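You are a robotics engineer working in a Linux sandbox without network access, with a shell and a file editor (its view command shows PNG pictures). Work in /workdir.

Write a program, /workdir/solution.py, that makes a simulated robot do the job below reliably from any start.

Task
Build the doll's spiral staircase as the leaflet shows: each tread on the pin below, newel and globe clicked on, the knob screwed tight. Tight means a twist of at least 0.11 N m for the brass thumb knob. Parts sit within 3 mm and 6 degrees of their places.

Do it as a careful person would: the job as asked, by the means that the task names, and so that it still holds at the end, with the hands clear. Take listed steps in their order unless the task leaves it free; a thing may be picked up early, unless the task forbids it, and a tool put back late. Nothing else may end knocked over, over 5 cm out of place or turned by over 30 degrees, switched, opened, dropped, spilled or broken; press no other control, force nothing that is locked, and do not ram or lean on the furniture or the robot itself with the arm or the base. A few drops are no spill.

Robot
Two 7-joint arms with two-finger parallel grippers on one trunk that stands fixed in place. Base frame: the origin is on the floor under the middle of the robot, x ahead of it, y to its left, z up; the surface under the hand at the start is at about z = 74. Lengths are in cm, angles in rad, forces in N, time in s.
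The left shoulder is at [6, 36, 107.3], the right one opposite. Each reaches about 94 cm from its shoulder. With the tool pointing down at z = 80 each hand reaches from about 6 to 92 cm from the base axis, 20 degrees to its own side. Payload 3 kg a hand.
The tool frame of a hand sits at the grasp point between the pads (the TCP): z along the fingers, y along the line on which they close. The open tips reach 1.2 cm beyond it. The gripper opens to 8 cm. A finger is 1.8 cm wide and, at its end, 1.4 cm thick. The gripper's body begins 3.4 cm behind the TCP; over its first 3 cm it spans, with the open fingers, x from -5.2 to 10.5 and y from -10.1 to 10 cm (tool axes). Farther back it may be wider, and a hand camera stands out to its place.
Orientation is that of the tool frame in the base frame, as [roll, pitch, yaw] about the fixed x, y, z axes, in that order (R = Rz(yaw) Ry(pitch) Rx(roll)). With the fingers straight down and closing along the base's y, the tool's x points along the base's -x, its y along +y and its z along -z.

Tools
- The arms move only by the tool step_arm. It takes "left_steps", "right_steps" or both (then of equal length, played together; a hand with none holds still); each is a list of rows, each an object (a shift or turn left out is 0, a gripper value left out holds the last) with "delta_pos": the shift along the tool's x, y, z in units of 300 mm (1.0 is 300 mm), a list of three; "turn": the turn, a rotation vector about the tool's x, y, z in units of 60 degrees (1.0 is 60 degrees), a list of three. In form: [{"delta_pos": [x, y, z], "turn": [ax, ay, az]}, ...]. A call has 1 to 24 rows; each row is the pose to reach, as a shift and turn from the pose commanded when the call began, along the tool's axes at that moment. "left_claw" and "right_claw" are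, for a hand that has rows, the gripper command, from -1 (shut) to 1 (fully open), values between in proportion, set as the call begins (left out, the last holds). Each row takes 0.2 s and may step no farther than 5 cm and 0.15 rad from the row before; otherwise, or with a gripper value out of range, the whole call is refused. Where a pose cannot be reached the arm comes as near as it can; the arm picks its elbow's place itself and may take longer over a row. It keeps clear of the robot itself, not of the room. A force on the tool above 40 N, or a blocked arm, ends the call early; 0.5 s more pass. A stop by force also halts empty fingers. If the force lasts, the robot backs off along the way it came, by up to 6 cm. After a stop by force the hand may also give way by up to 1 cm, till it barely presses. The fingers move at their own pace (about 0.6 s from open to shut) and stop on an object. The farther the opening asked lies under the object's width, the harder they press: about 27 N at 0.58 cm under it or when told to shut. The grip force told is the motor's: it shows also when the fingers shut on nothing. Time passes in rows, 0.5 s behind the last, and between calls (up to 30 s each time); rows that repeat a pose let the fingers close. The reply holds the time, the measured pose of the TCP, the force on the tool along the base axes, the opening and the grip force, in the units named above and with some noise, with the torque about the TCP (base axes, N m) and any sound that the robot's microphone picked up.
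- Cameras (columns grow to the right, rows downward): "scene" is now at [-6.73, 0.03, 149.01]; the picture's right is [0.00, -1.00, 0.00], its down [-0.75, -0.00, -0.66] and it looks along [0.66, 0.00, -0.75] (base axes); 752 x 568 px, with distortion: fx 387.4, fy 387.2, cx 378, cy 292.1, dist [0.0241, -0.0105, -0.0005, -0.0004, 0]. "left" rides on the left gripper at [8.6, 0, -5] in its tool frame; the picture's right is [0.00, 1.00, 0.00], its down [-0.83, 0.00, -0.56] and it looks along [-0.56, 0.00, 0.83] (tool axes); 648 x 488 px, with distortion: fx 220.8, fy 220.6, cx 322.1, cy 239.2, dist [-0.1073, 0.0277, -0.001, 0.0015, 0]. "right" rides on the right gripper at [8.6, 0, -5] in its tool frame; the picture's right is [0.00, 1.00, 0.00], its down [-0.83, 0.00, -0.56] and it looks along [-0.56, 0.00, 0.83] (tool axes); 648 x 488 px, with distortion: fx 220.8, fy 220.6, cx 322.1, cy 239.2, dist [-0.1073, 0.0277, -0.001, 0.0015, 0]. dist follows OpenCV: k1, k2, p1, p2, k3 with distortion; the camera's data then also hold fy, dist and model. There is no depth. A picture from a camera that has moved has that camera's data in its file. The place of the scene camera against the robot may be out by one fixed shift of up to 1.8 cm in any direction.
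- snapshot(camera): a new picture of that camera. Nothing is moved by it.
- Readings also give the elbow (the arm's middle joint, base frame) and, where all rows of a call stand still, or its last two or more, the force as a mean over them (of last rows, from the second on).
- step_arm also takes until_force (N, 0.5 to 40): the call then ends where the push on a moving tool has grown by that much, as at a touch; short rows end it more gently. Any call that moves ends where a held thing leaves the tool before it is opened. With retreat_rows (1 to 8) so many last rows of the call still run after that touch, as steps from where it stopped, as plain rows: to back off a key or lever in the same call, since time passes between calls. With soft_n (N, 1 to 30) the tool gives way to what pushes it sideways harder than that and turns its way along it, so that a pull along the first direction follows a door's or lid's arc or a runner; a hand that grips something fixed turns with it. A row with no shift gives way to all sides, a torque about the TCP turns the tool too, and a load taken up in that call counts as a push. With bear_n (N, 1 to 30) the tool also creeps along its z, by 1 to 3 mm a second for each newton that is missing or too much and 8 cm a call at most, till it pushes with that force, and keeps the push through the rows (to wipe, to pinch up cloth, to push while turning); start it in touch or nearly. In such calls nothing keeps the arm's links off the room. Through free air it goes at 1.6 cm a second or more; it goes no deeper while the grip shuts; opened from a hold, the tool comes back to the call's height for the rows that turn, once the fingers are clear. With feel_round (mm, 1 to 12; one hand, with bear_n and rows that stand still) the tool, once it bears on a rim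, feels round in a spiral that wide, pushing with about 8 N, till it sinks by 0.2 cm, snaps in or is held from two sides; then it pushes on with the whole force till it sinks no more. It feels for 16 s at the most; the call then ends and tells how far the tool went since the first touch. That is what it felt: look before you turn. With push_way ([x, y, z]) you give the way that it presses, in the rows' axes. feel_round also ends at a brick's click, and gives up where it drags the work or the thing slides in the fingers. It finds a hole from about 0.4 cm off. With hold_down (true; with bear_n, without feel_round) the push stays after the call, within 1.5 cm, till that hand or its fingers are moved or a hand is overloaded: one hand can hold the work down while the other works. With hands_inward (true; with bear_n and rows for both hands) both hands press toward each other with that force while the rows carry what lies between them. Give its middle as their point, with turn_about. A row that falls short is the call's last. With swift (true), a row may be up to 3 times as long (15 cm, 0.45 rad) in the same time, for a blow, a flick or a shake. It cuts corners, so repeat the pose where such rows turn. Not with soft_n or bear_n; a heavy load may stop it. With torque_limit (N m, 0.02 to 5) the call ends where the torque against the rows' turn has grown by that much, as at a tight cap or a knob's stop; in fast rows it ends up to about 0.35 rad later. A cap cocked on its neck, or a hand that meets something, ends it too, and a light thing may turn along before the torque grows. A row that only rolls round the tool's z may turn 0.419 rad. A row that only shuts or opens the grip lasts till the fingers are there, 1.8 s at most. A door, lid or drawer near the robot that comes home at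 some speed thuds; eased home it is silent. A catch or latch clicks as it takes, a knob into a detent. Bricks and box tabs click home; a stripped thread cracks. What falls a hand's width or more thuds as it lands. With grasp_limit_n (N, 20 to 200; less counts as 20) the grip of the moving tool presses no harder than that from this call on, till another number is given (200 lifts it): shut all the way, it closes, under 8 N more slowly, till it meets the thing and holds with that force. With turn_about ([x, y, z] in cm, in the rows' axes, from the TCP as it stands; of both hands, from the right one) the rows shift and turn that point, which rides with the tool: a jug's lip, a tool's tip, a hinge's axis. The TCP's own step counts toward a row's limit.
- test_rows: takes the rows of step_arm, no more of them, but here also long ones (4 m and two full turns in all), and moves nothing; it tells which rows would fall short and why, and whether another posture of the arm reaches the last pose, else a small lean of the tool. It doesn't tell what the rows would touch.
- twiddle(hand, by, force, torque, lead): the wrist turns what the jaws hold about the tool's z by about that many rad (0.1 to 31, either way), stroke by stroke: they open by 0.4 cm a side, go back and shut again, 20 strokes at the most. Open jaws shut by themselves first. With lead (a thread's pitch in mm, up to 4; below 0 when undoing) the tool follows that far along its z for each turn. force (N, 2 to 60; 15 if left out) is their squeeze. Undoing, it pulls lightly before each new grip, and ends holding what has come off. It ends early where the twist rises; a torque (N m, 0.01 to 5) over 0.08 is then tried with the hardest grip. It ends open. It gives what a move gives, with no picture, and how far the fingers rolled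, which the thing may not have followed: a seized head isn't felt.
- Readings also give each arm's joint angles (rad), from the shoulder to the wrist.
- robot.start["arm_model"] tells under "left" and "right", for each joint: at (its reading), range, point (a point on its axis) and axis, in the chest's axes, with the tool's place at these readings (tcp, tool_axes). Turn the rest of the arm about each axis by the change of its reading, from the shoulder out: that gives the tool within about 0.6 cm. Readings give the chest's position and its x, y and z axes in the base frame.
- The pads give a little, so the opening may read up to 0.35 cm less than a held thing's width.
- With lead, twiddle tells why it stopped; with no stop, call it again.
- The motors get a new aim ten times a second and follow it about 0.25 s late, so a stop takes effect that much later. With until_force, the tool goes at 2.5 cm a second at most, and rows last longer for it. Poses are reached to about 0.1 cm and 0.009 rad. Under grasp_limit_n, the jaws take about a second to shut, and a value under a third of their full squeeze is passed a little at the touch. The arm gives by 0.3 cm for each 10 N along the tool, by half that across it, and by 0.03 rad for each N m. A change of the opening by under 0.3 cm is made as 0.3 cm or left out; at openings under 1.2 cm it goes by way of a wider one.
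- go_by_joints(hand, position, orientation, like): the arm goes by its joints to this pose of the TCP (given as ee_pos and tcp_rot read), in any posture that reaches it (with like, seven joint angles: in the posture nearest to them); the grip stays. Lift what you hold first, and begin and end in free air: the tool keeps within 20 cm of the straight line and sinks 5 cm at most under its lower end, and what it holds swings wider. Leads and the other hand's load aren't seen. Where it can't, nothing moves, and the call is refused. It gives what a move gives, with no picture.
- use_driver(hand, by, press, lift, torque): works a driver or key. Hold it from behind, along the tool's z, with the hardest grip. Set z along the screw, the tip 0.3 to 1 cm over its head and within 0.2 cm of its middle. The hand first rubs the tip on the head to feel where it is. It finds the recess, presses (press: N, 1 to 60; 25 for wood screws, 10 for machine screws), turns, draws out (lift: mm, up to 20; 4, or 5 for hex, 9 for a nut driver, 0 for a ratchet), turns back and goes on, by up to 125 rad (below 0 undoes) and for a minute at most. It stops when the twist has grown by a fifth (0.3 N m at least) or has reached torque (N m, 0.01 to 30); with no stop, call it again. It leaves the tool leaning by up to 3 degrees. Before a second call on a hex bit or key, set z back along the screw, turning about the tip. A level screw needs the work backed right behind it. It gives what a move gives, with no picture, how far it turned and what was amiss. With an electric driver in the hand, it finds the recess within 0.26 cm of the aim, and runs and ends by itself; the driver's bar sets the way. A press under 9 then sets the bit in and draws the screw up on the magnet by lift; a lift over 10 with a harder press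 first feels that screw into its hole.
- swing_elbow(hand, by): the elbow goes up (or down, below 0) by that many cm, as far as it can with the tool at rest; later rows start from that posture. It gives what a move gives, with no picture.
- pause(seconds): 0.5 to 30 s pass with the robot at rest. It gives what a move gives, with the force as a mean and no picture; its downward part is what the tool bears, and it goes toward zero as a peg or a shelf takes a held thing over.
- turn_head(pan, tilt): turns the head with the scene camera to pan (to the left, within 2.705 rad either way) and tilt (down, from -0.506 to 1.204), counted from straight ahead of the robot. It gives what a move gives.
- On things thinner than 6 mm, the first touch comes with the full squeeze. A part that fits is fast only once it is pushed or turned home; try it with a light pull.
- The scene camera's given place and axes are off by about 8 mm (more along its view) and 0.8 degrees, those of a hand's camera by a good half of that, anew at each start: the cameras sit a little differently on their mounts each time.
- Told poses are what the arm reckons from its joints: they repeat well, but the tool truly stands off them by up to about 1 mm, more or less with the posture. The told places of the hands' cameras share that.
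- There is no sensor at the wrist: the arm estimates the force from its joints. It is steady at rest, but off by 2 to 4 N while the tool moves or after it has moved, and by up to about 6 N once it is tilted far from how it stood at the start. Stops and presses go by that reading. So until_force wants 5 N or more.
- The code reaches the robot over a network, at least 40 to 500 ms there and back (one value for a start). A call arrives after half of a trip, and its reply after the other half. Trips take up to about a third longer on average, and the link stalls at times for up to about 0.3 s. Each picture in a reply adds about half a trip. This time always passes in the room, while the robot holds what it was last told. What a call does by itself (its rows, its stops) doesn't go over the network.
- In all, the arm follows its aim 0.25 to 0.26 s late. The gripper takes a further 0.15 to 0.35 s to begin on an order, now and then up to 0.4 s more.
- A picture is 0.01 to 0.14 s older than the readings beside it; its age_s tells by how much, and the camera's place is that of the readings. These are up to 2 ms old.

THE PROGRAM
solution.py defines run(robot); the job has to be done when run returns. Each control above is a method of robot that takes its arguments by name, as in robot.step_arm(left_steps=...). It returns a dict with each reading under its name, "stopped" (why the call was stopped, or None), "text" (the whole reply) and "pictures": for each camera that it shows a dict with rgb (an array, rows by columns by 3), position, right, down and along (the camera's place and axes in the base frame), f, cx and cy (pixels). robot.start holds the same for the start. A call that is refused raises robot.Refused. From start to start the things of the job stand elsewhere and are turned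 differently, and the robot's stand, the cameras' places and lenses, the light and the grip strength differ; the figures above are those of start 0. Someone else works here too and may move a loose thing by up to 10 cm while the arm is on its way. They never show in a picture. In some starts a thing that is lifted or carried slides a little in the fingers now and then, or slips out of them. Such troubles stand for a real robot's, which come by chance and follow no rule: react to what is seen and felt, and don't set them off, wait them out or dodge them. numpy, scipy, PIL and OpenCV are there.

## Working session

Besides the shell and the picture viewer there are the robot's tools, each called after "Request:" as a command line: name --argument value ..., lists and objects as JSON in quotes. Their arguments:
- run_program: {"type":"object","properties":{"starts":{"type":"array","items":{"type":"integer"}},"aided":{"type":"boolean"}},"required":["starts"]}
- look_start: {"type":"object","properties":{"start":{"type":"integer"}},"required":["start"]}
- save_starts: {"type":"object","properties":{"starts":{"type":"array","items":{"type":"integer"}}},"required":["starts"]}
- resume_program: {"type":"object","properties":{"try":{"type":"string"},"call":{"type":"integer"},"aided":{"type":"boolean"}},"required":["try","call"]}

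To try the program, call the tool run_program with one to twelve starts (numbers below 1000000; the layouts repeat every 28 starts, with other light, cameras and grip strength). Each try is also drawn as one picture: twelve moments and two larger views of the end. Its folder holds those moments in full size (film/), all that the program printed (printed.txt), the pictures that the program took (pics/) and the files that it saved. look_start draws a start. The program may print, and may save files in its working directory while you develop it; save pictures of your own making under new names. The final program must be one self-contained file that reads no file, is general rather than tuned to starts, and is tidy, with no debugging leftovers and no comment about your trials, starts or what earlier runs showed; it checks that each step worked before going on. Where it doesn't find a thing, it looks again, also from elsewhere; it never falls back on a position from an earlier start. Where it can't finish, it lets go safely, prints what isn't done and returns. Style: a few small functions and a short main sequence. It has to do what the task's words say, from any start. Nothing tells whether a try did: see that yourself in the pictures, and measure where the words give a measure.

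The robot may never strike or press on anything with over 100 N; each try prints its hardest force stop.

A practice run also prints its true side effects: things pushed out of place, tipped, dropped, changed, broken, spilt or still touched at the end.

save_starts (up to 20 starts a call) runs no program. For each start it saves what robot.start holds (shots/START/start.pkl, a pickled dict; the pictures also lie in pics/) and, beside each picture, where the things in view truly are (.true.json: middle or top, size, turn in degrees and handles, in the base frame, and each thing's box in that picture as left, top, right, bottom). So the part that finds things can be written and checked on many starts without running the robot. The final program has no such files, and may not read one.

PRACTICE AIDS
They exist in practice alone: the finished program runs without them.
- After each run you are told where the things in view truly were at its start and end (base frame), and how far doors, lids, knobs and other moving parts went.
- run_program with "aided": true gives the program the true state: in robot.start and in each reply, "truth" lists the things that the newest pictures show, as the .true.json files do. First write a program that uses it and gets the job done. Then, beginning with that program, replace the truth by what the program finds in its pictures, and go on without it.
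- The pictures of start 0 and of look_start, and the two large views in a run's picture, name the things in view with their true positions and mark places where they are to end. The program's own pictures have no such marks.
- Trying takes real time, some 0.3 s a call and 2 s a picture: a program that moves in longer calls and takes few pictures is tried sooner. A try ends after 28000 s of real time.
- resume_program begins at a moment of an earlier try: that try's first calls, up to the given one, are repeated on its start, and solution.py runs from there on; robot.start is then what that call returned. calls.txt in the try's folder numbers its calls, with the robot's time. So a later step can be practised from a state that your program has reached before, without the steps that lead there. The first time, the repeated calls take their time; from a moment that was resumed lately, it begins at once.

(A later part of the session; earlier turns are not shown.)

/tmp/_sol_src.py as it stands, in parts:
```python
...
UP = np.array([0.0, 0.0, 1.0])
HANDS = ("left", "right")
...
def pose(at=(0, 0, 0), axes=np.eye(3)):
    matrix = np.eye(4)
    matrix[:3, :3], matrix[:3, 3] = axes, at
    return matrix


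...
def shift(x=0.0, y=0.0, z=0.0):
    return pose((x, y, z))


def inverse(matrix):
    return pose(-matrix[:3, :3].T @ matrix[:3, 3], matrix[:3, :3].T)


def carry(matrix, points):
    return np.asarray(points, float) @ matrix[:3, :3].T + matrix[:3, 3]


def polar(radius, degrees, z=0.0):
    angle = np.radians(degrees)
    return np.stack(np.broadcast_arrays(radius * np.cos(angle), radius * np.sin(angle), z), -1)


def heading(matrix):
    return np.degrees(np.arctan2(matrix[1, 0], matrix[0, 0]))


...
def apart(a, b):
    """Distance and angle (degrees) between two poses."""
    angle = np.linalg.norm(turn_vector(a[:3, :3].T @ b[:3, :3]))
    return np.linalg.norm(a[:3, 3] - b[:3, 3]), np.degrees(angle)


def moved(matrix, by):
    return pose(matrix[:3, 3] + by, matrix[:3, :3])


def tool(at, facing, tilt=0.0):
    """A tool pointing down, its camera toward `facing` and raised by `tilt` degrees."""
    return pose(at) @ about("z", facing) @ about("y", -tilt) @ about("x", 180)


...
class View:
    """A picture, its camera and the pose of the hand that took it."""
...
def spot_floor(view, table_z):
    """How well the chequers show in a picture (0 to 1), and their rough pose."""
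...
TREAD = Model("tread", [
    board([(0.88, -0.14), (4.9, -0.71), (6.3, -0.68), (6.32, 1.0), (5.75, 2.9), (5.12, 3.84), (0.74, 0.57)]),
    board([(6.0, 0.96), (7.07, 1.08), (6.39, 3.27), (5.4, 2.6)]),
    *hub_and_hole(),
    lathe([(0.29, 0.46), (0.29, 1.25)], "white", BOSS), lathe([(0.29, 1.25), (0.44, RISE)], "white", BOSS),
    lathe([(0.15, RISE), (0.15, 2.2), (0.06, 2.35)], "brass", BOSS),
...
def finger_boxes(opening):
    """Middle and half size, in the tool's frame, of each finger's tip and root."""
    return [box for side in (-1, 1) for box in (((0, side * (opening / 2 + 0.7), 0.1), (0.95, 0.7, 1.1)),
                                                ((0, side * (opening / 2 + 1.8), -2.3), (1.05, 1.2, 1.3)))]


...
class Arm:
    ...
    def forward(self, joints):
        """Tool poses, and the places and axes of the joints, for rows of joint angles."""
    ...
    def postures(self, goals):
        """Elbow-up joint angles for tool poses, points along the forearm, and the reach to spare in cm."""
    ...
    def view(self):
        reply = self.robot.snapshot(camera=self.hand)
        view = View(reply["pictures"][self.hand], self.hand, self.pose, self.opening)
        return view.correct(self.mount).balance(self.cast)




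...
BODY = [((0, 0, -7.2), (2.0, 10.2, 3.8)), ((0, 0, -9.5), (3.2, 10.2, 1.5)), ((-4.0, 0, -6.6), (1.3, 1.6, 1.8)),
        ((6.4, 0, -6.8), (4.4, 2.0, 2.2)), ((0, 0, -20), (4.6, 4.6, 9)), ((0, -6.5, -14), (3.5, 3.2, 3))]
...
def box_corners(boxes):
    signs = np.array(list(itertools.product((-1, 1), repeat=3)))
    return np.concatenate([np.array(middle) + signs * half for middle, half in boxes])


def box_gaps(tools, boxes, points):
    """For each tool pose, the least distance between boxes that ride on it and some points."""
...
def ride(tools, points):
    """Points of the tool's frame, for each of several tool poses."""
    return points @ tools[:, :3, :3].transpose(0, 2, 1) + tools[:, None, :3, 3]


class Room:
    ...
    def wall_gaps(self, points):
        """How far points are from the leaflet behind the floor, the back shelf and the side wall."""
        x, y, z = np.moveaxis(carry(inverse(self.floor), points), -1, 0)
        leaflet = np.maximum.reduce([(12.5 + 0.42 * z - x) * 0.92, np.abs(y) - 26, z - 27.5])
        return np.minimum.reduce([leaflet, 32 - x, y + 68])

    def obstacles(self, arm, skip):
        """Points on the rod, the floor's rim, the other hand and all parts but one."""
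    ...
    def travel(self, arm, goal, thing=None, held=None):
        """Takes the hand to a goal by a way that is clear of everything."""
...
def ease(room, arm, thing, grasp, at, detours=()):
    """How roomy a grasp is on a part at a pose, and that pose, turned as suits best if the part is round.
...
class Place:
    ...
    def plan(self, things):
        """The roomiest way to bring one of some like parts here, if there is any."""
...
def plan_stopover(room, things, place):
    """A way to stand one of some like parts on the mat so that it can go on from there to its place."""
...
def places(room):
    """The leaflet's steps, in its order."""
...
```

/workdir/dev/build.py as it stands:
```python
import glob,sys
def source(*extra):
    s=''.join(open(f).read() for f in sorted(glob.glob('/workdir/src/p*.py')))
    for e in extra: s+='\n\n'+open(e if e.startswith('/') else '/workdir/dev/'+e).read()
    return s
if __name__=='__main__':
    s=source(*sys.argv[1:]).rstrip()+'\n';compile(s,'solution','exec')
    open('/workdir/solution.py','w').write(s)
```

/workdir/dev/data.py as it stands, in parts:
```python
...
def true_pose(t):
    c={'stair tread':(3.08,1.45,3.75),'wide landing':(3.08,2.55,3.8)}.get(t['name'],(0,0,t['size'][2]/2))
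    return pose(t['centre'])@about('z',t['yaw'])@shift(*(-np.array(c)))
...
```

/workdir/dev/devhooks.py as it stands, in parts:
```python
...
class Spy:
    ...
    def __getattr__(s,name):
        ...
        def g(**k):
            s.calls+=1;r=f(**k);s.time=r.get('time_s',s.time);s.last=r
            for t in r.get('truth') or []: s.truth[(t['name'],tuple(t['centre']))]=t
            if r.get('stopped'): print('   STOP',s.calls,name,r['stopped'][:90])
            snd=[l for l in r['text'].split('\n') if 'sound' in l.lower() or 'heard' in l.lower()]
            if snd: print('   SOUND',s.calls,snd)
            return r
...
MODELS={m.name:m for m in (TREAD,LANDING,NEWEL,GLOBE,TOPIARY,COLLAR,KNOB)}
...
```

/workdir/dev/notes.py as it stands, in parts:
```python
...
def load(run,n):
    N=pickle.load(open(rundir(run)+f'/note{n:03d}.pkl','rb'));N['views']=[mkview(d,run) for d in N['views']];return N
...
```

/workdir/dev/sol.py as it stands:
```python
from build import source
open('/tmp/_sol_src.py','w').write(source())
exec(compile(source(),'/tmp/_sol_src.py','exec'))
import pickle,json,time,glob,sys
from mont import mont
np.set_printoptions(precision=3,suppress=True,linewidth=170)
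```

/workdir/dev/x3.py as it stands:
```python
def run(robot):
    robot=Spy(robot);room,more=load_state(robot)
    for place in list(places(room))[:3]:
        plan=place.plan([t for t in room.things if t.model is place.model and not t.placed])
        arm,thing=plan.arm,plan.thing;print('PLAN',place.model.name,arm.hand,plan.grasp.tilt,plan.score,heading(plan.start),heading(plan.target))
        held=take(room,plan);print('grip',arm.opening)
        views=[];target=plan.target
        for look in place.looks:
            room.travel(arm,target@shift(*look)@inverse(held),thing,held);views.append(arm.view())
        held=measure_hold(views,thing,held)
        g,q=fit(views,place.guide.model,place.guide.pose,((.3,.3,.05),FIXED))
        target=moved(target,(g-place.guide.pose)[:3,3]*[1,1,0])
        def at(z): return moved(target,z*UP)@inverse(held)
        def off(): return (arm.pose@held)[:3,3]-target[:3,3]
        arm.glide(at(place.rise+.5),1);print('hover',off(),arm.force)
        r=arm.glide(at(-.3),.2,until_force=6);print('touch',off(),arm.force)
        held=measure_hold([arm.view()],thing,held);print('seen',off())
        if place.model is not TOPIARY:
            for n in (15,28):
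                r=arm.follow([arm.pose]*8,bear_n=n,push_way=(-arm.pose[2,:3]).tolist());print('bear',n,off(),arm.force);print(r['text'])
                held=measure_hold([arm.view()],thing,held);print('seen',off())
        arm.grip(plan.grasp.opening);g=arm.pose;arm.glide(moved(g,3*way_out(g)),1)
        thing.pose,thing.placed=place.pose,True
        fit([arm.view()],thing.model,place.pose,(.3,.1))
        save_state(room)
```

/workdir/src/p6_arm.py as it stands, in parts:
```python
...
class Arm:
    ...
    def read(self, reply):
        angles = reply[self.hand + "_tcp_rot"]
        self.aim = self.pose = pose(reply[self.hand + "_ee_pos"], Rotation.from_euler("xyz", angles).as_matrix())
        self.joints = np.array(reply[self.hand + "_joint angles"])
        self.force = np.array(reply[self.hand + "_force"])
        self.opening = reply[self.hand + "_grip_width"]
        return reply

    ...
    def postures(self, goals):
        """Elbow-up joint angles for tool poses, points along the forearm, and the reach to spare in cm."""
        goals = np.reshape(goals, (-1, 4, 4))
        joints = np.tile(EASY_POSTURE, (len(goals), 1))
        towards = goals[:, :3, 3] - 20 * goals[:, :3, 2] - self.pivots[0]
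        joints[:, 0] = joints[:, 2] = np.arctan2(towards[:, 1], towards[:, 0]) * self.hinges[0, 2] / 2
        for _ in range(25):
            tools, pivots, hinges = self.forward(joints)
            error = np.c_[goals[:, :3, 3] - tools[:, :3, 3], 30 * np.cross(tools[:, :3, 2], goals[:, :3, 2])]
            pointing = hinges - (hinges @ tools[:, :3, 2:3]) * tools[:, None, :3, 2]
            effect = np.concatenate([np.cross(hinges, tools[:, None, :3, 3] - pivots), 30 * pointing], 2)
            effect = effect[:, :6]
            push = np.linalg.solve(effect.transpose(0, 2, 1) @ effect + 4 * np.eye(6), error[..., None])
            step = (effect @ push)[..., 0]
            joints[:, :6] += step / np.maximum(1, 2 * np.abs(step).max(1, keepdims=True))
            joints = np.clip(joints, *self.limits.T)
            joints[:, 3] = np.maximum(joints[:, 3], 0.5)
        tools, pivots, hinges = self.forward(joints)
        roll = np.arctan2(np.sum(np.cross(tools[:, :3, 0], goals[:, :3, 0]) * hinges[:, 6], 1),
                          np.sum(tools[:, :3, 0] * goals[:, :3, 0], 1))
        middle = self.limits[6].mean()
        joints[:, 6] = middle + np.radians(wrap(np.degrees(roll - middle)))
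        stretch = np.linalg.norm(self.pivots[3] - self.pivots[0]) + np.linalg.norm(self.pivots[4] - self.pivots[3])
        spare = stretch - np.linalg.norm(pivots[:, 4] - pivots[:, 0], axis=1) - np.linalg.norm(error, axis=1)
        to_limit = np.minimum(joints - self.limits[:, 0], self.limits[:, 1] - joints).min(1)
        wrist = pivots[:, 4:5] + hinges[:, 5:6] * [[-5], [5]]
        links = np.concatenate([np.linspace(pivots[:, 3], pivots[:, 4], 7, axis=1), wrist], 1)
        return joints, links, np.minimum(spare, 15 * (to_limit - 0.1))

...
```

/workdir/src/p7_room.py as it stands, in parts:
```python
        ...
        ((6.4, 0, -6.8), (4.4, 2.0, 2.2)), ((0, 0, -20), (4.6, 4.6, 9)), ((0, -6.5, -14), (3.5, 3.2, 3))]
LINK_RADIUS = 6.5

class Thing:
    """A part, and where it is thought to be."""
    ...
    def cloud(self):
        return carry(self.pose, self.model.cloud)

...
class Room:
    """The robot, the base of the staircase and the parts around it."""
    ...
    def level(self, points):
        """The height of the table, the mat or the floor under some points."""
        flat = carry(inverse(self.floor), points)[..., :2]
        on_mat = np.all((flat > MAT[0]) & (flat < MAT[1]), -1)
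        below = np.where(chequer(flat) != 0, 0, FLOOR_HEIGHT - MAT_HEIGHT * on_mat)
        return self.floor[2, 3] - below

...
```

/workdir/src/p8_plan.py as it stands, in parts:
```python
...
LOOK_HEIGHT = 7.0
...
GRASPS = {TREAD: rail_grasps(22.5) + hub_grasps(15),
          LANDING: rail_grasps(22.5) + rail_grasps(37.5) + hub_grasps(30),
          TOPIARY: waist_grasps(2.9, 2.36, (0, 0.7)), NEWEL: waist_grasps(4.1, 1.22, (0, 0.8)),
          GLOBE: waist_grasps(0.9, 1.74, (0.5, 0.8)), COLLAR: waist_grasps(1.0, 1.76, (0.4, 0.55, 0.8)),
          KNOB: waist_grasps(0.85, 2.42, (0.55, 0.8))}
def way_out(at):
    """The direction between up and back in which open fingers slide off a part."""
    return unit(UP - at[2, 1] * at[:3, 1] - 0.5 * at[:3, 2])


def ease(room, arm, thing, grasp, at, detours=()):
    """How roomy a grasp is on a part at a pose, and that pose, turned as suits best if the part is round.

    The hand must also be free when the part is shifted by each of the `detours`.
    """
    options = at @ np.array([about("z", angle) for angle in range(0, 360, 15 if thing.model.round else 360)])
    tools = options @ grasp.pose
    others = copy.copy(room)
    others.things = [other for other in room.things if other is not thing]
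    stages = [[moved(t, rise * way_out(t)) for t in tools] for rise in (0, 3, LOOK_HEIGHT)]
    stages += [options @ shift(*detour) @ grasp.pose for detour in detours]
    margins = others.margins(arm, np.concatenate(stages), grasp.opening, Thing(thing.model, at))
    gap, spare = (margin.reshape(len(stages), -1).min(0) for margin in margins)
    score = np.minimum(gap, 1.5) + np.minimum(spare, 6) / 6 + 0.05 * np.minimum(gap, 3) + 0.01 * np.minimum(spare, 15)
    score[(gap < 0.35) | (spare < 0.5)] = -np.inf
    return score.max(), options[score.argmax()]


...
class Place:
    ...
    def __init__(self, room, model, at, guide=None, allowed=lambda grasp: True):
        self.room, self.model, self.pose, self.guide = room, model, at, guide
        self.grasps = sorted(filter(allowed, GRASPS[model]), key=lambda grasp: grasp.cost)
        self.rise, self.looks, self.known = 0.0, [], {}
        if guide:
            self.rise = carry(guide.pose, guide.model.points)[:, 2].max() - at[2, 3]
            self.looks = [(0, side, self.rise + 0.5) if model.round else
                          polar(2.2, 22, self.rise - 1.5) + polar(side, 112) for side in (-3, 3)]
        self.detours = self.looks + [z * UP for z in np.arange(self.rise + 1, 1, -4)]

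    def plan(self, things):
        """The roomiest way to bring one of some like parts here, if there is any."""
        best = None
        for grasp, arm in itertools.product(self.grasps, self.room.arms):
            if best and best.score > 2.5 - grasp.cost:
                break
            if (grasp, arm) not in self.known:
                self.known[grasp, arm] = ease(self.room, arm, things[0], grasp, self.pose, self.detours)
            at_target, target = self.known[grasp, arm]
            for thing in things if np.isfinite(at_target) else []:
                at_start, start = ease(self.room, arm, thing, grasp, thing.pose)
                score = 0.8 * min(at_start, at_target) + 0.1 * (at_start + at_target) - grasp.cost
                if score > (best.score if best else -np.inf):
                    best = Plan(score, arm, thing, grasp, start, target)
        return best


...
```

View /tmp/a.png

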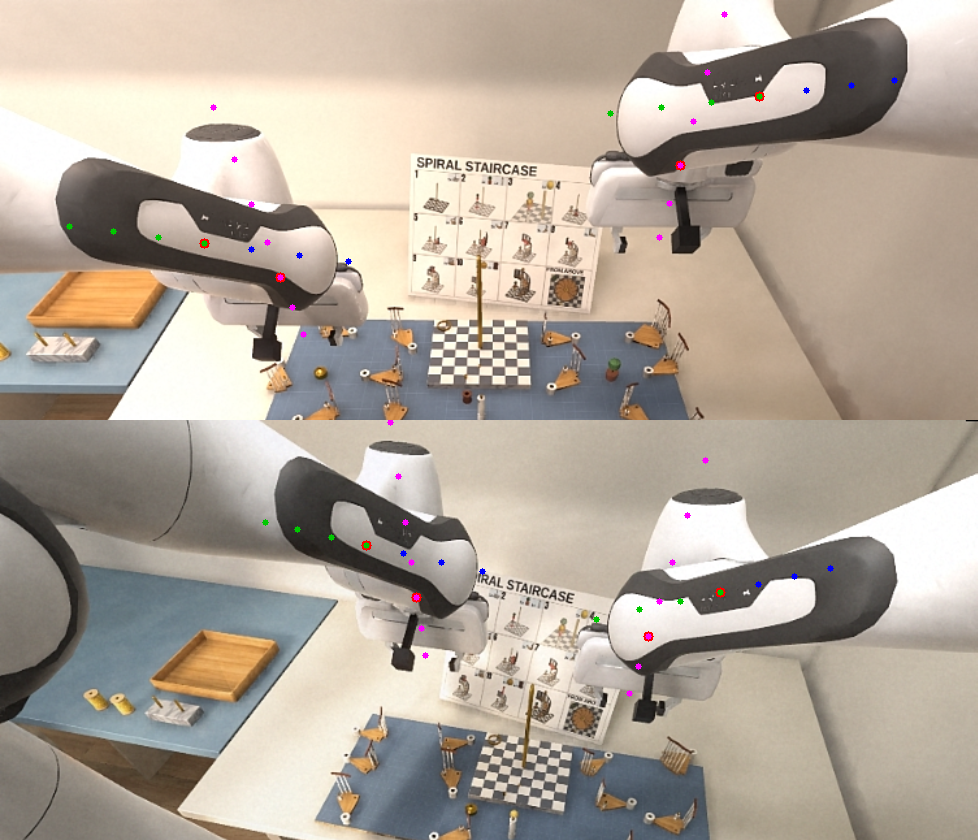

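View /workdir/runs/010_start0/film.png

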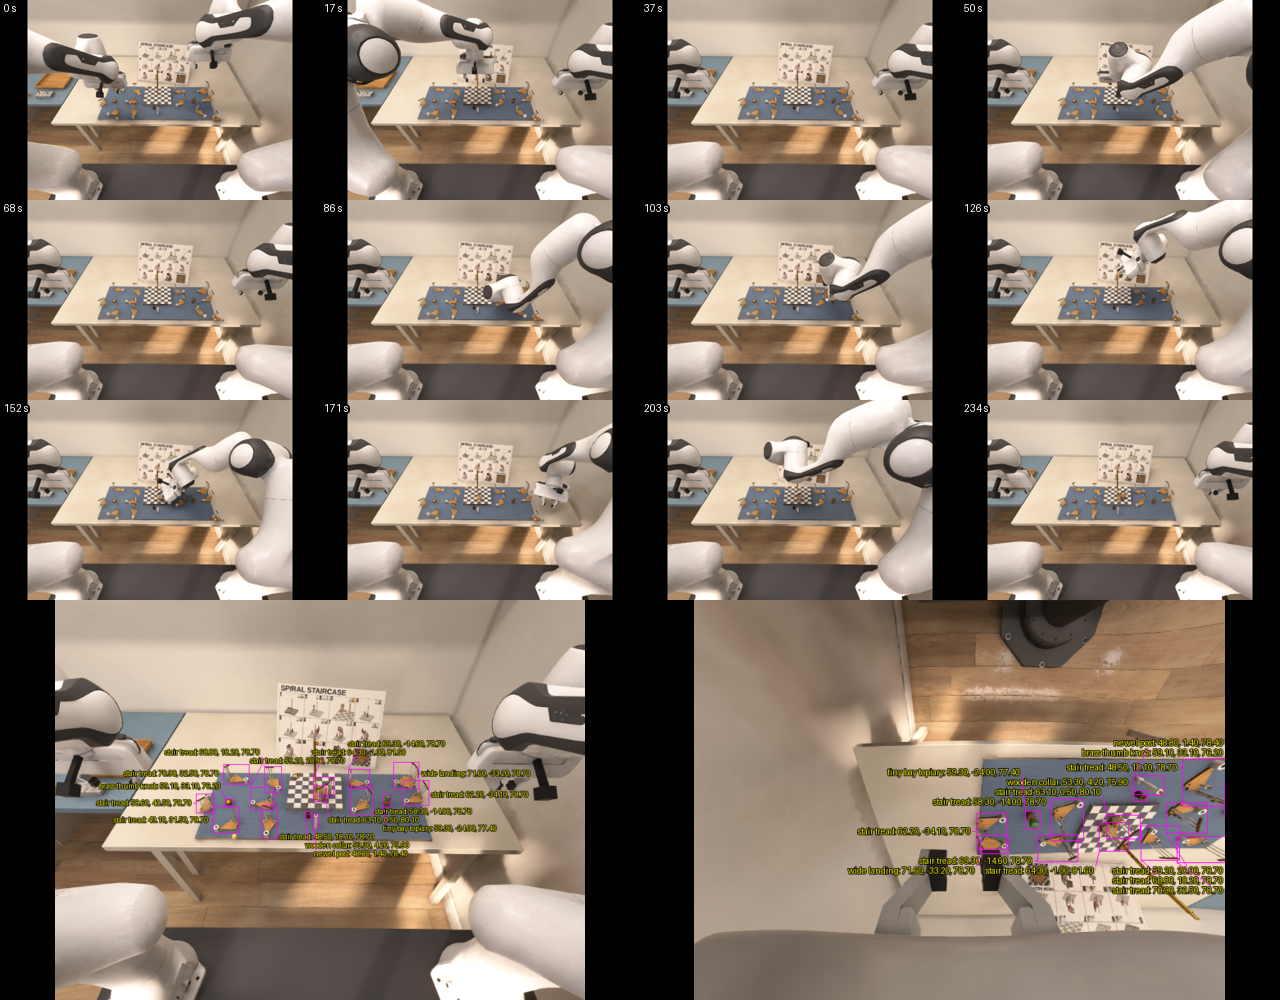

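```bash
cd /workdir && python - <<'E'
s=open('src/p6_arm.py').read()
s=s.replace("""wrist = pivots[:, 4:5] + hinges[:, 5:6] * [[-5], [5]]
        links = np.concatenate([np.linspace(pivots[:, 3], pivots[:, 4], 7, axis=1), wrist], 1)
""","""forearm = np.linspace(pivots[:, 3], pivots[:, 4], 9, axis=1)
        side_plate = forearm[:, 4:] - self.side * hinges[:, 5:6] * np.linspace(3, 7.5, 5)[:, None]
        links = np.concatenate([forearm, side_plate], 1)
""")
open('src/p6_arm.py','w').write(s)
s=open('src/p7_room.py').read()
s=s.replace("LINK_RADIUS = 6.5","LINK_RADIUS = 6.0")
open('src/p7_room.py','w').write(s)
s=open('dev/devhooks.py').read()
s=s.replace("            if r.get('stopped'):","""            if 'left_joint angles' in r: open('joints.txt','a').write(repr([s.calls]+[[r[h+k] for k in ('_ee_pos','_tcp_rot','_joint angles','_force')] for h in HANDS])+'\\n')
            if r.get('stopped'):""")
open('dev/devhooks.py','w').write(s)
E
cat > dev/t9.py <<'E'
import sys;sys.path.insert(0,'/workdir/dev')
from data import *
class R: pass
def mkroom(s):
    r=R();r.start=pickle.load(open(f'/workdir/shots/{s}/start.pkl','rb'));room=Room(r)
    T={}
    for f in glob.glob(f'/workdir/shots/{s}/pics/*.true.json'):
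        for t in json.load(open(f))['things']: T[(t['name'],tuple(t['centre']))]=t
    T=[t for t in T.values() if t['name'] in MODELS]
    c=spot_floor(View(r.start['pictures']['scene']),74)[1][:3,3]
    room.floor=shift(55.4+5*round((c[0]-55.4)/5),7+5*round((c[1]-7)/5),76.4)
    room.things=[Thing(MODELS[t['name']],true_pose(t)) for t in T]
    for t in room.things: t.pose[2,3]=room.level(t.cloud[t.model.cloud[:,2]<.1]).max()
    for a in room.arms:a.pose=tool((38,room.floor[1,3]+44*a.side,106),180)
    return room
def show(p): return f'{p.score:.1f}{p.arm.hand[0]}{p.grasp.tilt}'+('h' if p.grasp.kind=='hub' else '') if p else 'NONE'
def do(room,place,name):
    th=[t for t in room.things if t.model is place.model and not t.placed]
    if not th: room.things.append(Thing(place.model,place.pose,True));return ''
    p=place.plan(th);o=name+':'
    if not p or p.score<.9:
        q=plan_stopover(room,th,place)
        if q and (not p or q.score>p.score+.3):
            q.thing.pose=q.target;o+='('+show(q)+')';p=place.plan([q.thing])
    t=p.thing if p else th[0];t.pose=place.pose;t.placed=True
    return o+show(p)
if __name__=='__main__':
  for s in map(int,sys.argv[1:]):
    room=mkroom(s);t0=time.time();out=[]
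    for n,place in zip('top new glo 0 1 2 3 4 5 6 7 8 9 10 11 col knob'.split(),places(room)): out.append(do(room,place,n))
    print(s,room.floor[:2,3],' '.join(out),round(time.time()-t0),flush=True)
E
cat > /tmp/d3.py <<'E'
import sys;sys.path.insert(0,'/workdir/dev')
from t9 import *
room=mkroom(0)
for fx in (55.4,65.4,75.4):
  for fy in (-13,-3,7):
    room.floor=shift(fx,fy,76.4);room.things=[]
    for a in room.arms:a.pose=tool((38,room.floor[1,3]+44*a.side,106),180)
    out=[]
    for n,place in zip('top new glo 0 1 2 3 4 5 6 7 8 9 10 11 col knob'.split(),places(room)):
        o=[]
        for arm in room.arms:
            R=[(ease(room,arm,Thing(place.model,place.pose),g,place.pose,place.detours),g) for g in place.grasps]
            (sc,at),g=max(R,key=lambda e:e[0][0]-e[1].cost)
            o.append(f'{sc:.1f}/{g.tilt}'+(f'@{heading(at):.0f}' if place.model.round else '') if np.isfinite(sc) else '-')
        out.append(n+':'+','.join(o));room.things.append(Thing(place.model,place.pose,True))
    print(fx,fy,' '.join(out),flush=True)
E
time python /tmp/d3.py
```

```text
55.4 -13 top:-,- new:-,- glo:-,- 0:-,2.7/65 1:0.9/45,2.3/55 2:2.5/55,2.3/55 3:2.2/55,1.2/45 4:-,2.5/55 5:1.4/45,2.5/55 6:2.3/55,2.7/65 7:1.3/45,2.7/65 8:2.7/65,2.7/65 9:2.7/30,2.6/30 10:2.7/30,2.7/30 11:2.7/45,2.7/30 col:2.1/0@150,2.1/0@0 knob:2.1/0@135,2.1/0@-165
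55.4 -3 top:-,- new:-,- glo:-,- 0:-,2.7/65 1:-,2.5/55 2:2.5/55,2.4/55 3:2.5/55,- 4:2.1/55,2.5/55 5:1.7/45,2.5/55 6:2.7/65,2.1/55 7:1.0/-45,2.7/65 8:2.7/65,2.7/65 9:2.7/30,2.6/45 10:2.7/30,2.6/30 11:2.7/30,2.8/30 col:2.1/0@150,2.1/0@0 knob:2.1/0@165,2.1/0@-150
55.4 7 top:-,- new:-,- glo:-,- 0:2.2/55,2.7/65 1:0.9/45,2.5/55 2:2.5/55,2.5/55 3:2.5/55,- 4:2.6/55,1.3/-45 5:1.8/55,2.4/55 6:2.7/65,1.8/45 7:1.8/65,2.5/65 8:1.7/45,2.7/65 9:2.7/30,2.6/45 10:2.7/30,2.7/0 11:2.7/30,2.7/30 col:2.1/0@150,2.1/0@15 knob:2.1/0@135,2.1/0@-135
65.4 -13 top:-,- new:-,- glo:-,- 0:-,2.7/65 1:1.4/45,2.5/55 2:2.3/55,2.4/55 3:-,0.8/-45 4:-,2.5/55 5:-,2.4/55 6:2.7/65,2.2/65 7:1.7/55,2.7/65 8:2.7/65,2.7/65 9:2.7/45,2.6/30 10:2.7/30,2.7/15 11:2.6/45,2.8/30 col:1.2/0@150,2.1/0@-15 knob:1.1/0@135,2.1/0@180
65.4 -3 top:-,- new:-,- glo:-,- 0:-,2.7/65 1:0.9/45,2.5/55 2:2.5/55,2.5/55 3:2.4/55,0.9/45 4:-,2.3/65 5:1.2/45,2.4/55 6:2.7/65,1.0/45 7:1.5/-45,2.6/65 8:2.6/65,2.7/65 9:2.7/45,2.6/30 10:2.7/30,2.7/0 11:2.7/45,2.7/30 col:2.1/0@150,2.1/0@15 knob:2.1/0@150,2.1/0@-165
65.4 7 top:-,- new:-,- glo:-,- 0:0.8/45,2.7/65 1:-,2.5/55 2:2.5/55,2.5/55 3:2.5/55,1.2/45 4:2.3/55,1.7/55 5:1.7/45,2.3/55 6:2.7/65,- 7:1.5/-45,- 8:1.1/45,2.7/65 9:2.6/30,2.6/45 10:2.7/30,2.7/-15 11:2.7/30,2.7/45 col:2.1/0@150,1.8/0@30 knob:2.1/0@135,1.7/0@30
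75.4 -13 top:-,- new:-,- glo:-,- 0:-,2.7/65 1:2.0/55,2.5/55 2:-,1.4/45 3:-,1.3/-45 4:-,2.4/55 5:-,1.7/55 6:-,- 7:2.1/-55,2.4/65 8:2.7/65,2.7/65 9:2.6/45,2.6/30 10:-,2.7/55 11:2.6/55,2.7/30 col:-,1.8/0@15 knob:-,1.8/0@180
75.4 -3 top:-,- new:-,- glo:-,- 0:-,2.7/65 1:1.5/45,2.5/55 2:2.3/55,2.5/55 3:-,1.5/55 4:-,2.3/65 5:-,1.2/65 6:2.1/65,- 7:2.1/-55,- 8:2.1/55,2.6/65 9:2.7/45,2.6/45 10:2.6/45,2.6/-15 11:2.7/45,2.7/45 col:-,1.2/0@30 knob:-,1.1/0@-165
75.4 7 top:-,- new:-,- glo:-,- 0:-,2.2/55 1:1.2/-45,2.5/55 2:1.8/45,2.5/55 3:2.1/55,1.7/45 4:-,1.8/65 5:-,- 6:2.5/65,- 7:2.1/-55,- 8:1.8/45,1.7/65 9:2.7/45,2.5/55 10:2.7/45,2.5/-30 11:2.7/30,2.7/45 col:1.5/0@-15,- knob:1.4/0@-15,-
real	2m16.300s
user	2m16.365s
sys	0m0.079s
```

```bash
cd /workdir && python - <<'E'
s=open('src/p8_plan.py').read()
a=s.index("    stages = [[moved");b=s.index("    score = np.minimum(gap, 1.5)")
s=s[:a]+'''    near = [moved(t, rise * way_out(t)) for rise in (0, 3, LOOK_HEIGHT) for t in tools]
    margins = [others.margins(arm, near, grasp.opening, Thing(thing.model, at))]
    if len(detours):
        far = [option @ shift(*detour) @ grasp.pose for detour in detours for option in options]
        margins.append(others.margins(arm, far, grasp.width))
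    gap, spare = np.concatenate(margins, 1).reshape(2, -1, len(options)).min(1)
'''+s[b:]
open('src/p8_plan.py','w').write(s)
E
cat > /tmp/d1.py <<'E'
import sys;sys.path.insert(0,'/workdir/dev')
from t9 import *
room=mkroom(0)
def parts(room,arm,tools,opening,thing):
    tools, fingers = np.array(tools), finger_boxes(opening)
    points = room.obstacles(arm, thing)
    j, links, spare = arm.postures(tools)
    tips, body = ride(tools, box_corners(fingers)), ride(tools, box_corners(BODY))
    tree = cKDTree(points)
    T,pivots,_=arm.forward(j)
    err=np.array([apart(a,b)[0]+apart(a,b)[1]/2 for a,b in zip(T,tools)])
    stretch = np.linalg.norm(arm.pivots[3] - arm.pivots[0]) + np.linalg.norm(arm.pivots[4] - arm.pivots[3])
    tl=np.minimum(j - arm.limits[:, 0], arm.limits[:, 1] - j)
    return dict(box=box_gaps(tools, BODY + fingers, points).min(),wall=room.wall_gaps(np.concatenate([tips, body], 1)).min(),linkwall=room.wall_gaps(links).min()-6,linkpts=tree.query(links, distance_upper_bound=12)[0].min()-6,
      reach=(stretch - np.linalg.norm(pivots[:, 4] - pivots[:, 0], axis=1)).min(),err=err.max(),lim=tl.min(),lj=tl.min(0).argmin(),j5=j[:,5].min())
fx,fy=map(float,sys.argv[1:3])
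room.floor=shift(fx,fy,76.4);room.things=[]
for a in room.arms:a.pose=tool((38,room.floor[1,3]+44*a.side,106),180)
for k,place in enumerate(places(room),-3):
    if str(k) in sys.argv[3:]:
      for arm in room.arms:
        for i,g in enumerate(GRASPS[TREAD]):
            if g.kind!='rail' or abs(g.tilt)<45: continue
            t=place.pose@g.pose
            P=parts(room,arm,[place.pose@shift(*d)@g.pose for d in place.detours]+[moved(t,r*way_out(t)) for r in (0,3,7)],g.opening,None)
            if P['err']<6: print(k,arm.hand,i//10,g.tilt,' '.join(f'{n}={v:.2f}' for n,v in P.items()))
    room.things.append(Thing(place.model,place.pose,True))
E
python /tmp/d1.py 75.4 7 5 7; echo; python /tmp/d1.py 75.4 -13 6 3; echo;  python /tmp/d1.py 65.4 7 7
python - <<'E'
import sys;sys.path.insert(0,'/workdir/dev')
from t9 import *
print([(s,*mkroom(s).floor[:2,3].round(1).tolist()) for s in range(28)])
E
```

```text
7 left 0 45 box=0.65 wall=10.07 linkwall=29.21 linkpts=inf reach=9.91 err=0.01 lim=-0.26 lj=6.00 j5=0.04
7 left 0 55 box=1.31 wall=10.45 linkwall=29.00 linkpts=inf reach=10.55 err=0.01 lim=0.12 lj=6.00 j5=-0.19
7 left 0 65 box=1.70 wall=10.59 linkwall=28.73 linkpts=inf reach=9.47 err=0.00 lim=0.10 lj=5.00 j5=-0.48
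7 left 1 -55 box=1.31 wall=10.45 linkwall=29.00 linkpts=inf reach=10.55 err=0.01 lim=0.39 lj=5.00 j5=-0.19
7 left 1 -45 box=0.65 wall=10.07 linkwall=29.21 linkpts=inf reach=9.91 err=0.00 lim=0.61 lj=5.00 j5=0.04

3 right 0 -55 box=1.30 wall=10.58 linkwall=28.91 linkpts=inf reach=14.87 err=0.00 lim=0.10 lj=5.00 j5=-0.47
3 right 0 -45 box=0.65 wall=10.48 linkwall=28.89 linkpts=inf reach=14.11 err=0.00 lim=0.35 lj=5.00 j5=-0.23
3 right 1 45 box=0.65 wall=10.48 linkwall=28.89 linkpts=inf reach=14.11 err=0.00 lim=-0.23 lj=6.00 j5=-0.23
3 right 1 55 box=1.30 wall=10.58 linkwall=28.91 linkpts=inf reach=14.87 err=0.00 lim=-0.27 lj=6.00 j5=-0.47
3 right 1 65 box=1.17 wall=10.71 linkwall=26.24 linkpts=inf reach=15.37 err=4.45 lim=-0.27 lj=6.00 j5=-0.58
6 left 0 65 box=1.70 wall=3.57 linkwall=22.58 linkpts=inf reach=0.01 err=5.19 lim=0.13 lj=6.00 j5=0.38

7 left 0 45 box=0.65 wall=10.07 linkwall=28.58 linkpts=inf reach=18.61 err=0.01 lim=-0.06 lj=6.00 j5=-0.18
7 left 0 55 box=1.31 wall=10.45 linkwall=27.41 linkpts=inf reach=16.85 err=0.01 lim=0.00 lj=5.00 j5=-0.58
7 left 0 65 box=1.70 wall=10.59 linkwall=23.65 linkpts=inf reach=14.21 err=3.21 lim=0.00 lj=5.00 j5=-0.58
7 left 1 -55 box=1.31 wall=10.45 linkwall=27.41 linkpts=inf reach=16.85 err=0.01 lim=0.00 lj=5.00 j5=-0.58
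7 left 1 -45 box=0.65 wall=10.07 linkwall=28.58 linkpts=inf reach=18.61 err=0.01 lim=0.40 lj=5.00 j5=-0.18
7 right 0 45 box=0.65 wall=10.07 linkwall=28.19 linkpts=inf reach=0.01 err=5.21 lim=0.40 lj=3.00 j5=1.24
7 right 0 55 box=1.31 wall=10.45 linkwall=28.91 linkpts=inf reach=0.01 err=0.71 lim=0.40 lj=3.00 j5=1.28
7 right 0 65 box=1.70 wall=10.59 linkwall=29.33 linkpts=inf reach=0.23 err=0.00 lim=0.52 lj=3.00 j5=1.34
7 right 1 -55 box=1.31 wall=10.45 linkwall=28.91 linkpts=inf reach=0.01 err=0.71 lim=0.17 lj=6.00 j5=1.28
7 right 1 -45 box=0.65 wall=10.07 linkwall=28.19 linkpts=inf reach=0.01 err=5.21 lim=0.26 lj=6.00 j5=1.24
[(0, 65.4, 2.0), (1, 60.4, 2.0), (2, 65.4, 7.0), (3, 55.4, 7.0), (4, 70.4, -8.0), (5, 70.4, 2.0), (6, 65.4, -13.0), (7, 75.4, 2.0), (8, 60.4, -3.0), (9, 55.4, -8.0), (10, 60.4, 2.0), (11, 70.4, -8.0), (12, 75.4, -8.0), (13, 75.4, 2.0), (14, 75.4, -3.0), (15, 65.4, 2.0), (16, 65.4, -8.0), (17, 75.4, -8.0), (18, 70.4, -8.0), (19, 65.4, 2.0), (20, 75.4, -13.0), (21, 75.4, -8.0), (22, 70.4, 7.0), (23, 55.4, 2.0), (24, 75.4, -3.0), (25, 70.4, -3.0), (26, 65.4, 2.0), (27, 55.4, 7.0)]
```

```bash
cd /workdir && python - <<'E'
s=open('src/p8_plan.py').read()
a=s.index("        self.rise, self.looks, self.known");b=s.index("    def plan(self, things):")
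s=s[:a]+'''        self.rise = guide.cloud[:, 2].max() - at[2, 3] if guide else 0.0
        self.known = {}

'''+s[b:]
s=s.replace("guide.cloud[:, 2].max()","carry(guide.pose, guide.model.points)[:, 2].max()")
s=s.replace("self.pose, self.detours)","self.pose, self.rise + 1)")
s=s.replace("def ease(room, arm, thing, grasp, at, detours=()):","def ease(room, arm, thing, grasp, at, rise=0.0):")
s=s.replace("The hand must also be free when the part is shifted by each of the `detours`.","The hand must also be free while it lifts the part by `rise`.")
a=s.index("    near = [moved");b=s.index("    score = np.minimum(gap, 1.5)")
s=s[:a]+'''    stages = [moved(t, height * way_out(t)) for height in (0, 3, LOOK_HEIGHT) for t in tools]
    stages += [moved(t, height * UP) for height in np.arange(rise, 2, -4) for t in tools]
    margins = others.margins(arm, stages, grasp.opening, Thing(thing.model, at))
    gap, spare = np.reshape(margins, (2, -1, len(options))).min(1)
'''+s[b:]
open('src/p8_plan.py','w').write(s)
s=open('src/p9_hands.py').read()
s+='''

def look_at_guide(room, arm, thing, held, place, target):
    """Pictures of the guide from either side, with the held part close beside it."""
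    views = []
    for side in (-1, 1):
        offsets = ([polar(3, side * angle, place.rise + 0.8) for angle in (90, 45, 135)] if thing.model.round else
                   [polar(3.7, 22 + side * angle, place.rise - 1.5) for angle in (54, 90, 120)])
        stands = [target @ shift(*offset) @ inverse(held) for offset in offsets]
        gaps, spare = room.margins(arm, stands, arm.opening, thing, held)
        for stand in list(itertools.compress(stands, (gaps > 0.5) & (spare > 0.5)))[:1]:
            room.travel(arm, stand, thing, held)
            views.append(arm.view())
    return views
'''
open('src/p9_hands.py','w').write(s)
s=open('dev/x3.py').read()
s=s.replace("""        views=[];target=plan.target
        for look in place.looks:
            room.travel(arm,target@shift(*look)@inverse(held),thing,held);views.append(arm.view())
""","""        target=plan.target;views=look_at_guide(room,arm,thing,held,place,target)
""")
open('dev/x3.py','w').write(s)
E
sed -i 's/place.pose,place.detours)/place.pose,place.rise+1)/; s/for fx in (55.4,65.4,75.4)/for fx in map(float,sys.argv[1:])/' /tmp/d3.py; (python /tmp/d3.py 55.4 > /tmp/o1.txt &  python /tmp/d3.py 75.4; wait; cat /tmp/o1.txt); python dev/build.py devhooks.py x3.py
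```

```text
75.4 -13 top:1.6/-30@135,1.6/45@-45 new:2.7/-15@150,2.7/0@150 glo:2.2/-15@150,2.3/0@150 0:-,2.7/65 1:2.0/55,2.5/55 2:1.7/55,1.4/45 3:-,1.3/-45 4:-,2.5/55 5:-,2.1/55 6:2.0/65,- 7:2.3/-55,2.7/65 8:2.7/65,2.7/65 9:2.6/45,2.6/30 10:-,2.7/55 11:2.6/55,2.7/30 col:-,1.8/0@150 knob:-,2.1/0@-150
75.4 -3 top:2.3/-30@135,- new:2.7/0@-165,2.7/0@180 glo:2.2/0@150,2.2/0@150 0:-,2.7/65 1:1.5/45,2.5/55 2:2.4/55,2.5/55 3:1.7/55,1.4/45 4:-,2.3/65 5:-,1.9/55 6:2.5/65,- 7:2.1/-55,1.9/65 8:2.1/55,2.7/65 9:2.7/45,2.6/30 10:2.6/45,2.7/-15 11:2.7/45,2.7/45 col:-,1.2/0@150 knob:-,1.4/0@-150
75.4 7 top:2.4/-30@135,- new:2.7/0@15,2.7/-15@-135 glo:2.3/0@150,2.2/-15@-135 0:-,2.2/55 1:1.2/-45,2.5/55 2:1.8/45,2.5/55 3:2.4/55,1.7/45 4:-,2.1/65 5:-,1.2/65 6:2.7/65,- 7:1.7/55,- 8:1.8/45,2.2/65 9:2.7/45,2.6/45 10:2.7/45,2.6/-30 11:2.7/30,2.7/45 col:1.5/0@-15,1.8/75@90 knob:1.7/0@-150,-
55.4 -13 top:2.7/0@180,2.6/45@-45 new:2.8/0@15,2.7/0@15 glo:2.3/0@150,2.2/0@150 0:-,2.7/65 1:0.9/45,2.4/55 2:2.5/55,2.4/55 3:2.4/55,1.6/45 4:-,2.5/55 5:1.5/45,2.5/55 6:2.3/55,2.7/65 7:1.3/45,2.7/65 8:2.7/65,2.7/65 9:2.7/30,2.7/30 10:2.7/30,2.7/30 11:2.7/45,2.7/30 col:2.1/0@15,2.1/0@0 knob:2.4/0@30,2.4/0@-150
55.4 -3 top:2.7/0@-165,2.5/45@-45 new:2.7/0@15,2.7/0@15 glo:2.2/0@150,2.2/0@15 0:1.0/45,2.7/65 1:-,2.5/55 2:2.5/55,2.5/55 3:2.5/55,0.9/45 4:2.5/55,2.5/55 5:1.7/45,2.5/55 6:2.7/65,2.5/55 7:1.0/-45,2.7/65 8:2.7/65,2.7/65 9:2.7/30,2.6/45 10:2.7/30,2.7/30 11:2.7/30,2.8/30 col:2.1/0@150,2.1/0@0 knob:2.5/0@30,2.5/0@-150
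55.4 7 top:2.0/0@180,1.9/45@-45 new:2.7/0@15,2.8/0@15 glo:2.2/0@150,2.3/0@15 0:2.5/55,2.7/65 1:1.3/45,2.5/55 2:2.5/55,2.5/55 3:2.5/55,- 4:2.6/55,1.3/-45 5:2.3/55,2.4/55 6:2.7/65,1.8/45 7:1.8/65,2.7/65 8:2.3/55,2.7/65 9:2.7/30,2.6/45 10:2.7/30,2.7/15 11:2.8/30,2.7/30 col:2.1/0@15,2.1/0@-30 knob:2.4/0@30,2.4/0@-150
```

Request:
resume_program --try "009_start0" --call 41

```text
start 0: the program ran to its end; ended at 190 s after 64 calls; force stops 0; side effects: none; picture: runs/014_start0/film.png
truly, at the start (base frame, cm): stair tread middle [48.5, 18.1, 78.7], turned -17.0 degrees; stair tread middle [62.2, -34.1, 78.7], turned -79.0 degrees; stair tread middle [49.1, 31.5, 78.7], turned -83.0 degrees; stair tread middle [48.8, -27.2, 78.7], turned 23.0 degrees; stair tread middle [59.2, 20.9, 78.7], turned -105.0 degrees; stair tread middle [58.3, -14.0, 78.7], turned -63.0 degrees; stair tread middle [58.6, 40.5, 78.7], turned 178.0 degrees; stair tread middle [44.2, -38.3, 78.5], turned 64.0 degrees; stair tread middle [68.8, 18.2, 78.7], turned 16.0 degrees; stair tread middle [69.3, -14.6, 78.7], turned 71.0 degrees; stair tread middle [70.9, 32.4, 78.7], turned 60.0 degrees; wide landing middle [71.6, -33.2, 78.7], turned -109.0 degrees; wooden collar middle [53.3, 4.2, 75.9], turned -150.0 degrees; tiny bay topiary middle [59.3, -24.0, 77.4], turned -22.0 degrees; brass thumb knob middle [59.1, 33.1, 76.2], turned 56.0 degrees; newel post middle [48.8, 1.4, 78.4], turned -90.0 degrees
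truly, at the end (base frame, cm): stair tread middle [48.5, 18.1, 78.7], turned -17.0 degrees; stair tread middle [62.2, -34.1, 78.7], turned -79.0 degrees; stair tread middle [49.1, 31.5, 78.7], turned -83.0 degrees; stair tread middle [48.8, -27.2, 78.7], turned 23.0 degrees; stair tread middle [59.2, 20.9, 78.7], turned -105.0 degrees; stair tread middle [58.3, -14.0, 78.7], turned -63.0 degrees; stair tread middle [58.6, 40.4, 78.7], turned 178.0 degrees; stair tread middle [44.2, -38.3, 78.5], turned 64.0 degrees; stair tread middle [68.8, 18.2, 78.7], turned 16.0 degrees; stair tread middle [69.3, -14.6, 78.7], turned 71.0 degrees; stair tread middle [70.9, 32.4, 78.7], turned 60.0 degrees; wide landing middle [71.6, -33.2, 78.7], turned -109.0 degrees; wooden collar middle [53.3, 4.2, 75.9], turned -150.0 degrees; tiny bay topiary middle [72.3, 9.8, 78.8], turned 120.0 degrees; brass thumb knob middle [59.1, 33.1, 76.2], turned 56.0 degrees; newel post middle [57.7, 4.5, 79.8], turned -76.0 degrees
.278] [ 2.8 -0.4  0. ]
[19] c98 measure_hold globe at [0.03 0.24 1.48] [  6.4 164.2   0.1] d [ 0.163 -0.039 -0.007] [-0.4  0.2 -0.3] q 0.29 
seen [0.146 0.104 0.33 ]
   SOUND 99 ['heard: snap']
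bear 15 [0.217 0.051 0.153] [ 1.5  2.4 15.9]
time_s: 183.5
left_ee_pos: [57.64, 4.37, 84.16]
left_tcp_rot: [3.136, -0.285, 0.789]
left_force: [1.5, 2.4, 15.9]
left_mean force: [2.0, 2.22, 13.47]
left_wrist_torque: [0.12, 0.35, -0.09]
left_grip_width: 1.57
left_grasp_force: 26.6
left_joint angles: [0.288, 0.525, 0.312, 2.009, -0.716, 0.688, -1.225]
left_elbow: [27.0, 27.22, 130.69]
right_ee_pos: [38.01, -41.22, 105.97]
right_tcp_rot: [3.141, 0.002, 3.141]
right_force: [1.4, 0.0, -0.1]
right_mean force: [1.39, -0.02, -0.13]
right_wrist_torque: [-0.13, 0.14, -0.1]
right_grip_width: 7.99
right_grasp_force: 0.1
right_joint angles: [-0.061, -0.714, -0.096, 2.749, -0.068, 1.103, -0.103]
right_elbow: [-8.5, -35.88, 136.6]
left joints allow a turn about the tool's z of: [2.618, -4.363]
chest position: [-0.07, 0.01, 107.3]
chest axes: [[1.0, 0.0, 0.0004], [0.0, 1.0, -0.0001], [-0.0004, 0.0001, 1.0]]
head pan, tilt: [0.003, 0.855]
heard: snap
[20] c100 measure_hold globe at [0.09 0.24 1.39] [  4.3 163.8   0. ] d [ 0.059  0.004 -0.093] [ 0.2 -0.5  0. ] q 0.40 
seen [0.241 0.071 0.259]
bear 28 [0.245 0.023 0.081] [ 0.5  5.  29. ]
time_s: 185.8
left_ee_pos: [57.64, 4.32, 83.98]
left_tcp_rot: [3.135, -0.288, 0.79]
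left_force: [0.5, 5.0, 29.0]
left_mean force: [0.44, 4.53, 26.64]
left_wrist_torque: [0.36, 0.38, -0.06]
left_grip_width: 1.57
left_grasp_force: 26.9
left_joint angles: [0.291, 0.531, 0.309, 2.005, -0.723, 0.686, -1.216]
left_elbow: [27.1, 27.1, 130.58]
right_ee_pos: [37.96, -41.21, 105.99]
right_tcp_rot: [3.141, 0.002, 3.141]
right_force: [1.4, 0.0, -0.2]
right_mean force: [1.4, -0.02, -0.15]
right_wrist_torque: [-0.14, 0.12, -0.1]
right_grip_width: 7.99
right_grasp_force: 0.1
right_joint angles: [-0.061, -0.714, -0.096, 2.749, -0.068, 1.103, -0.103]
right_elbow: [-8.5, -35.88, 136.6]
left joints allow a turn about the tool's z of: [2.618, -4.363]
chest position: [-0.07, 0.02, 107.31]
chest axes: [[1.0, 0.0, 0.0007], [0.0, 1.0, -0.0001], [-0.0007, 0.0001, 1.0]]
head pan, tilt: [0.003, 0.855]
[21] c102 measure_hold globe at [0.1  0.26 1.28] [ 10.3 163.7   0.6] d [ 0.012  0.017 -0.111] [-0.7  0.2  0.3] q 0.41 
seen [ 0.243 -0.003  0.191]
[22] c105 run globe at [57.97  4.49 82.7 ] [ 0.4 -0.3  0.1] d [ 0.132 -0.042  0.11 ] [ 0.4 -0.3  0.1] q 0.32 
STATE call 105 time 190.2
```

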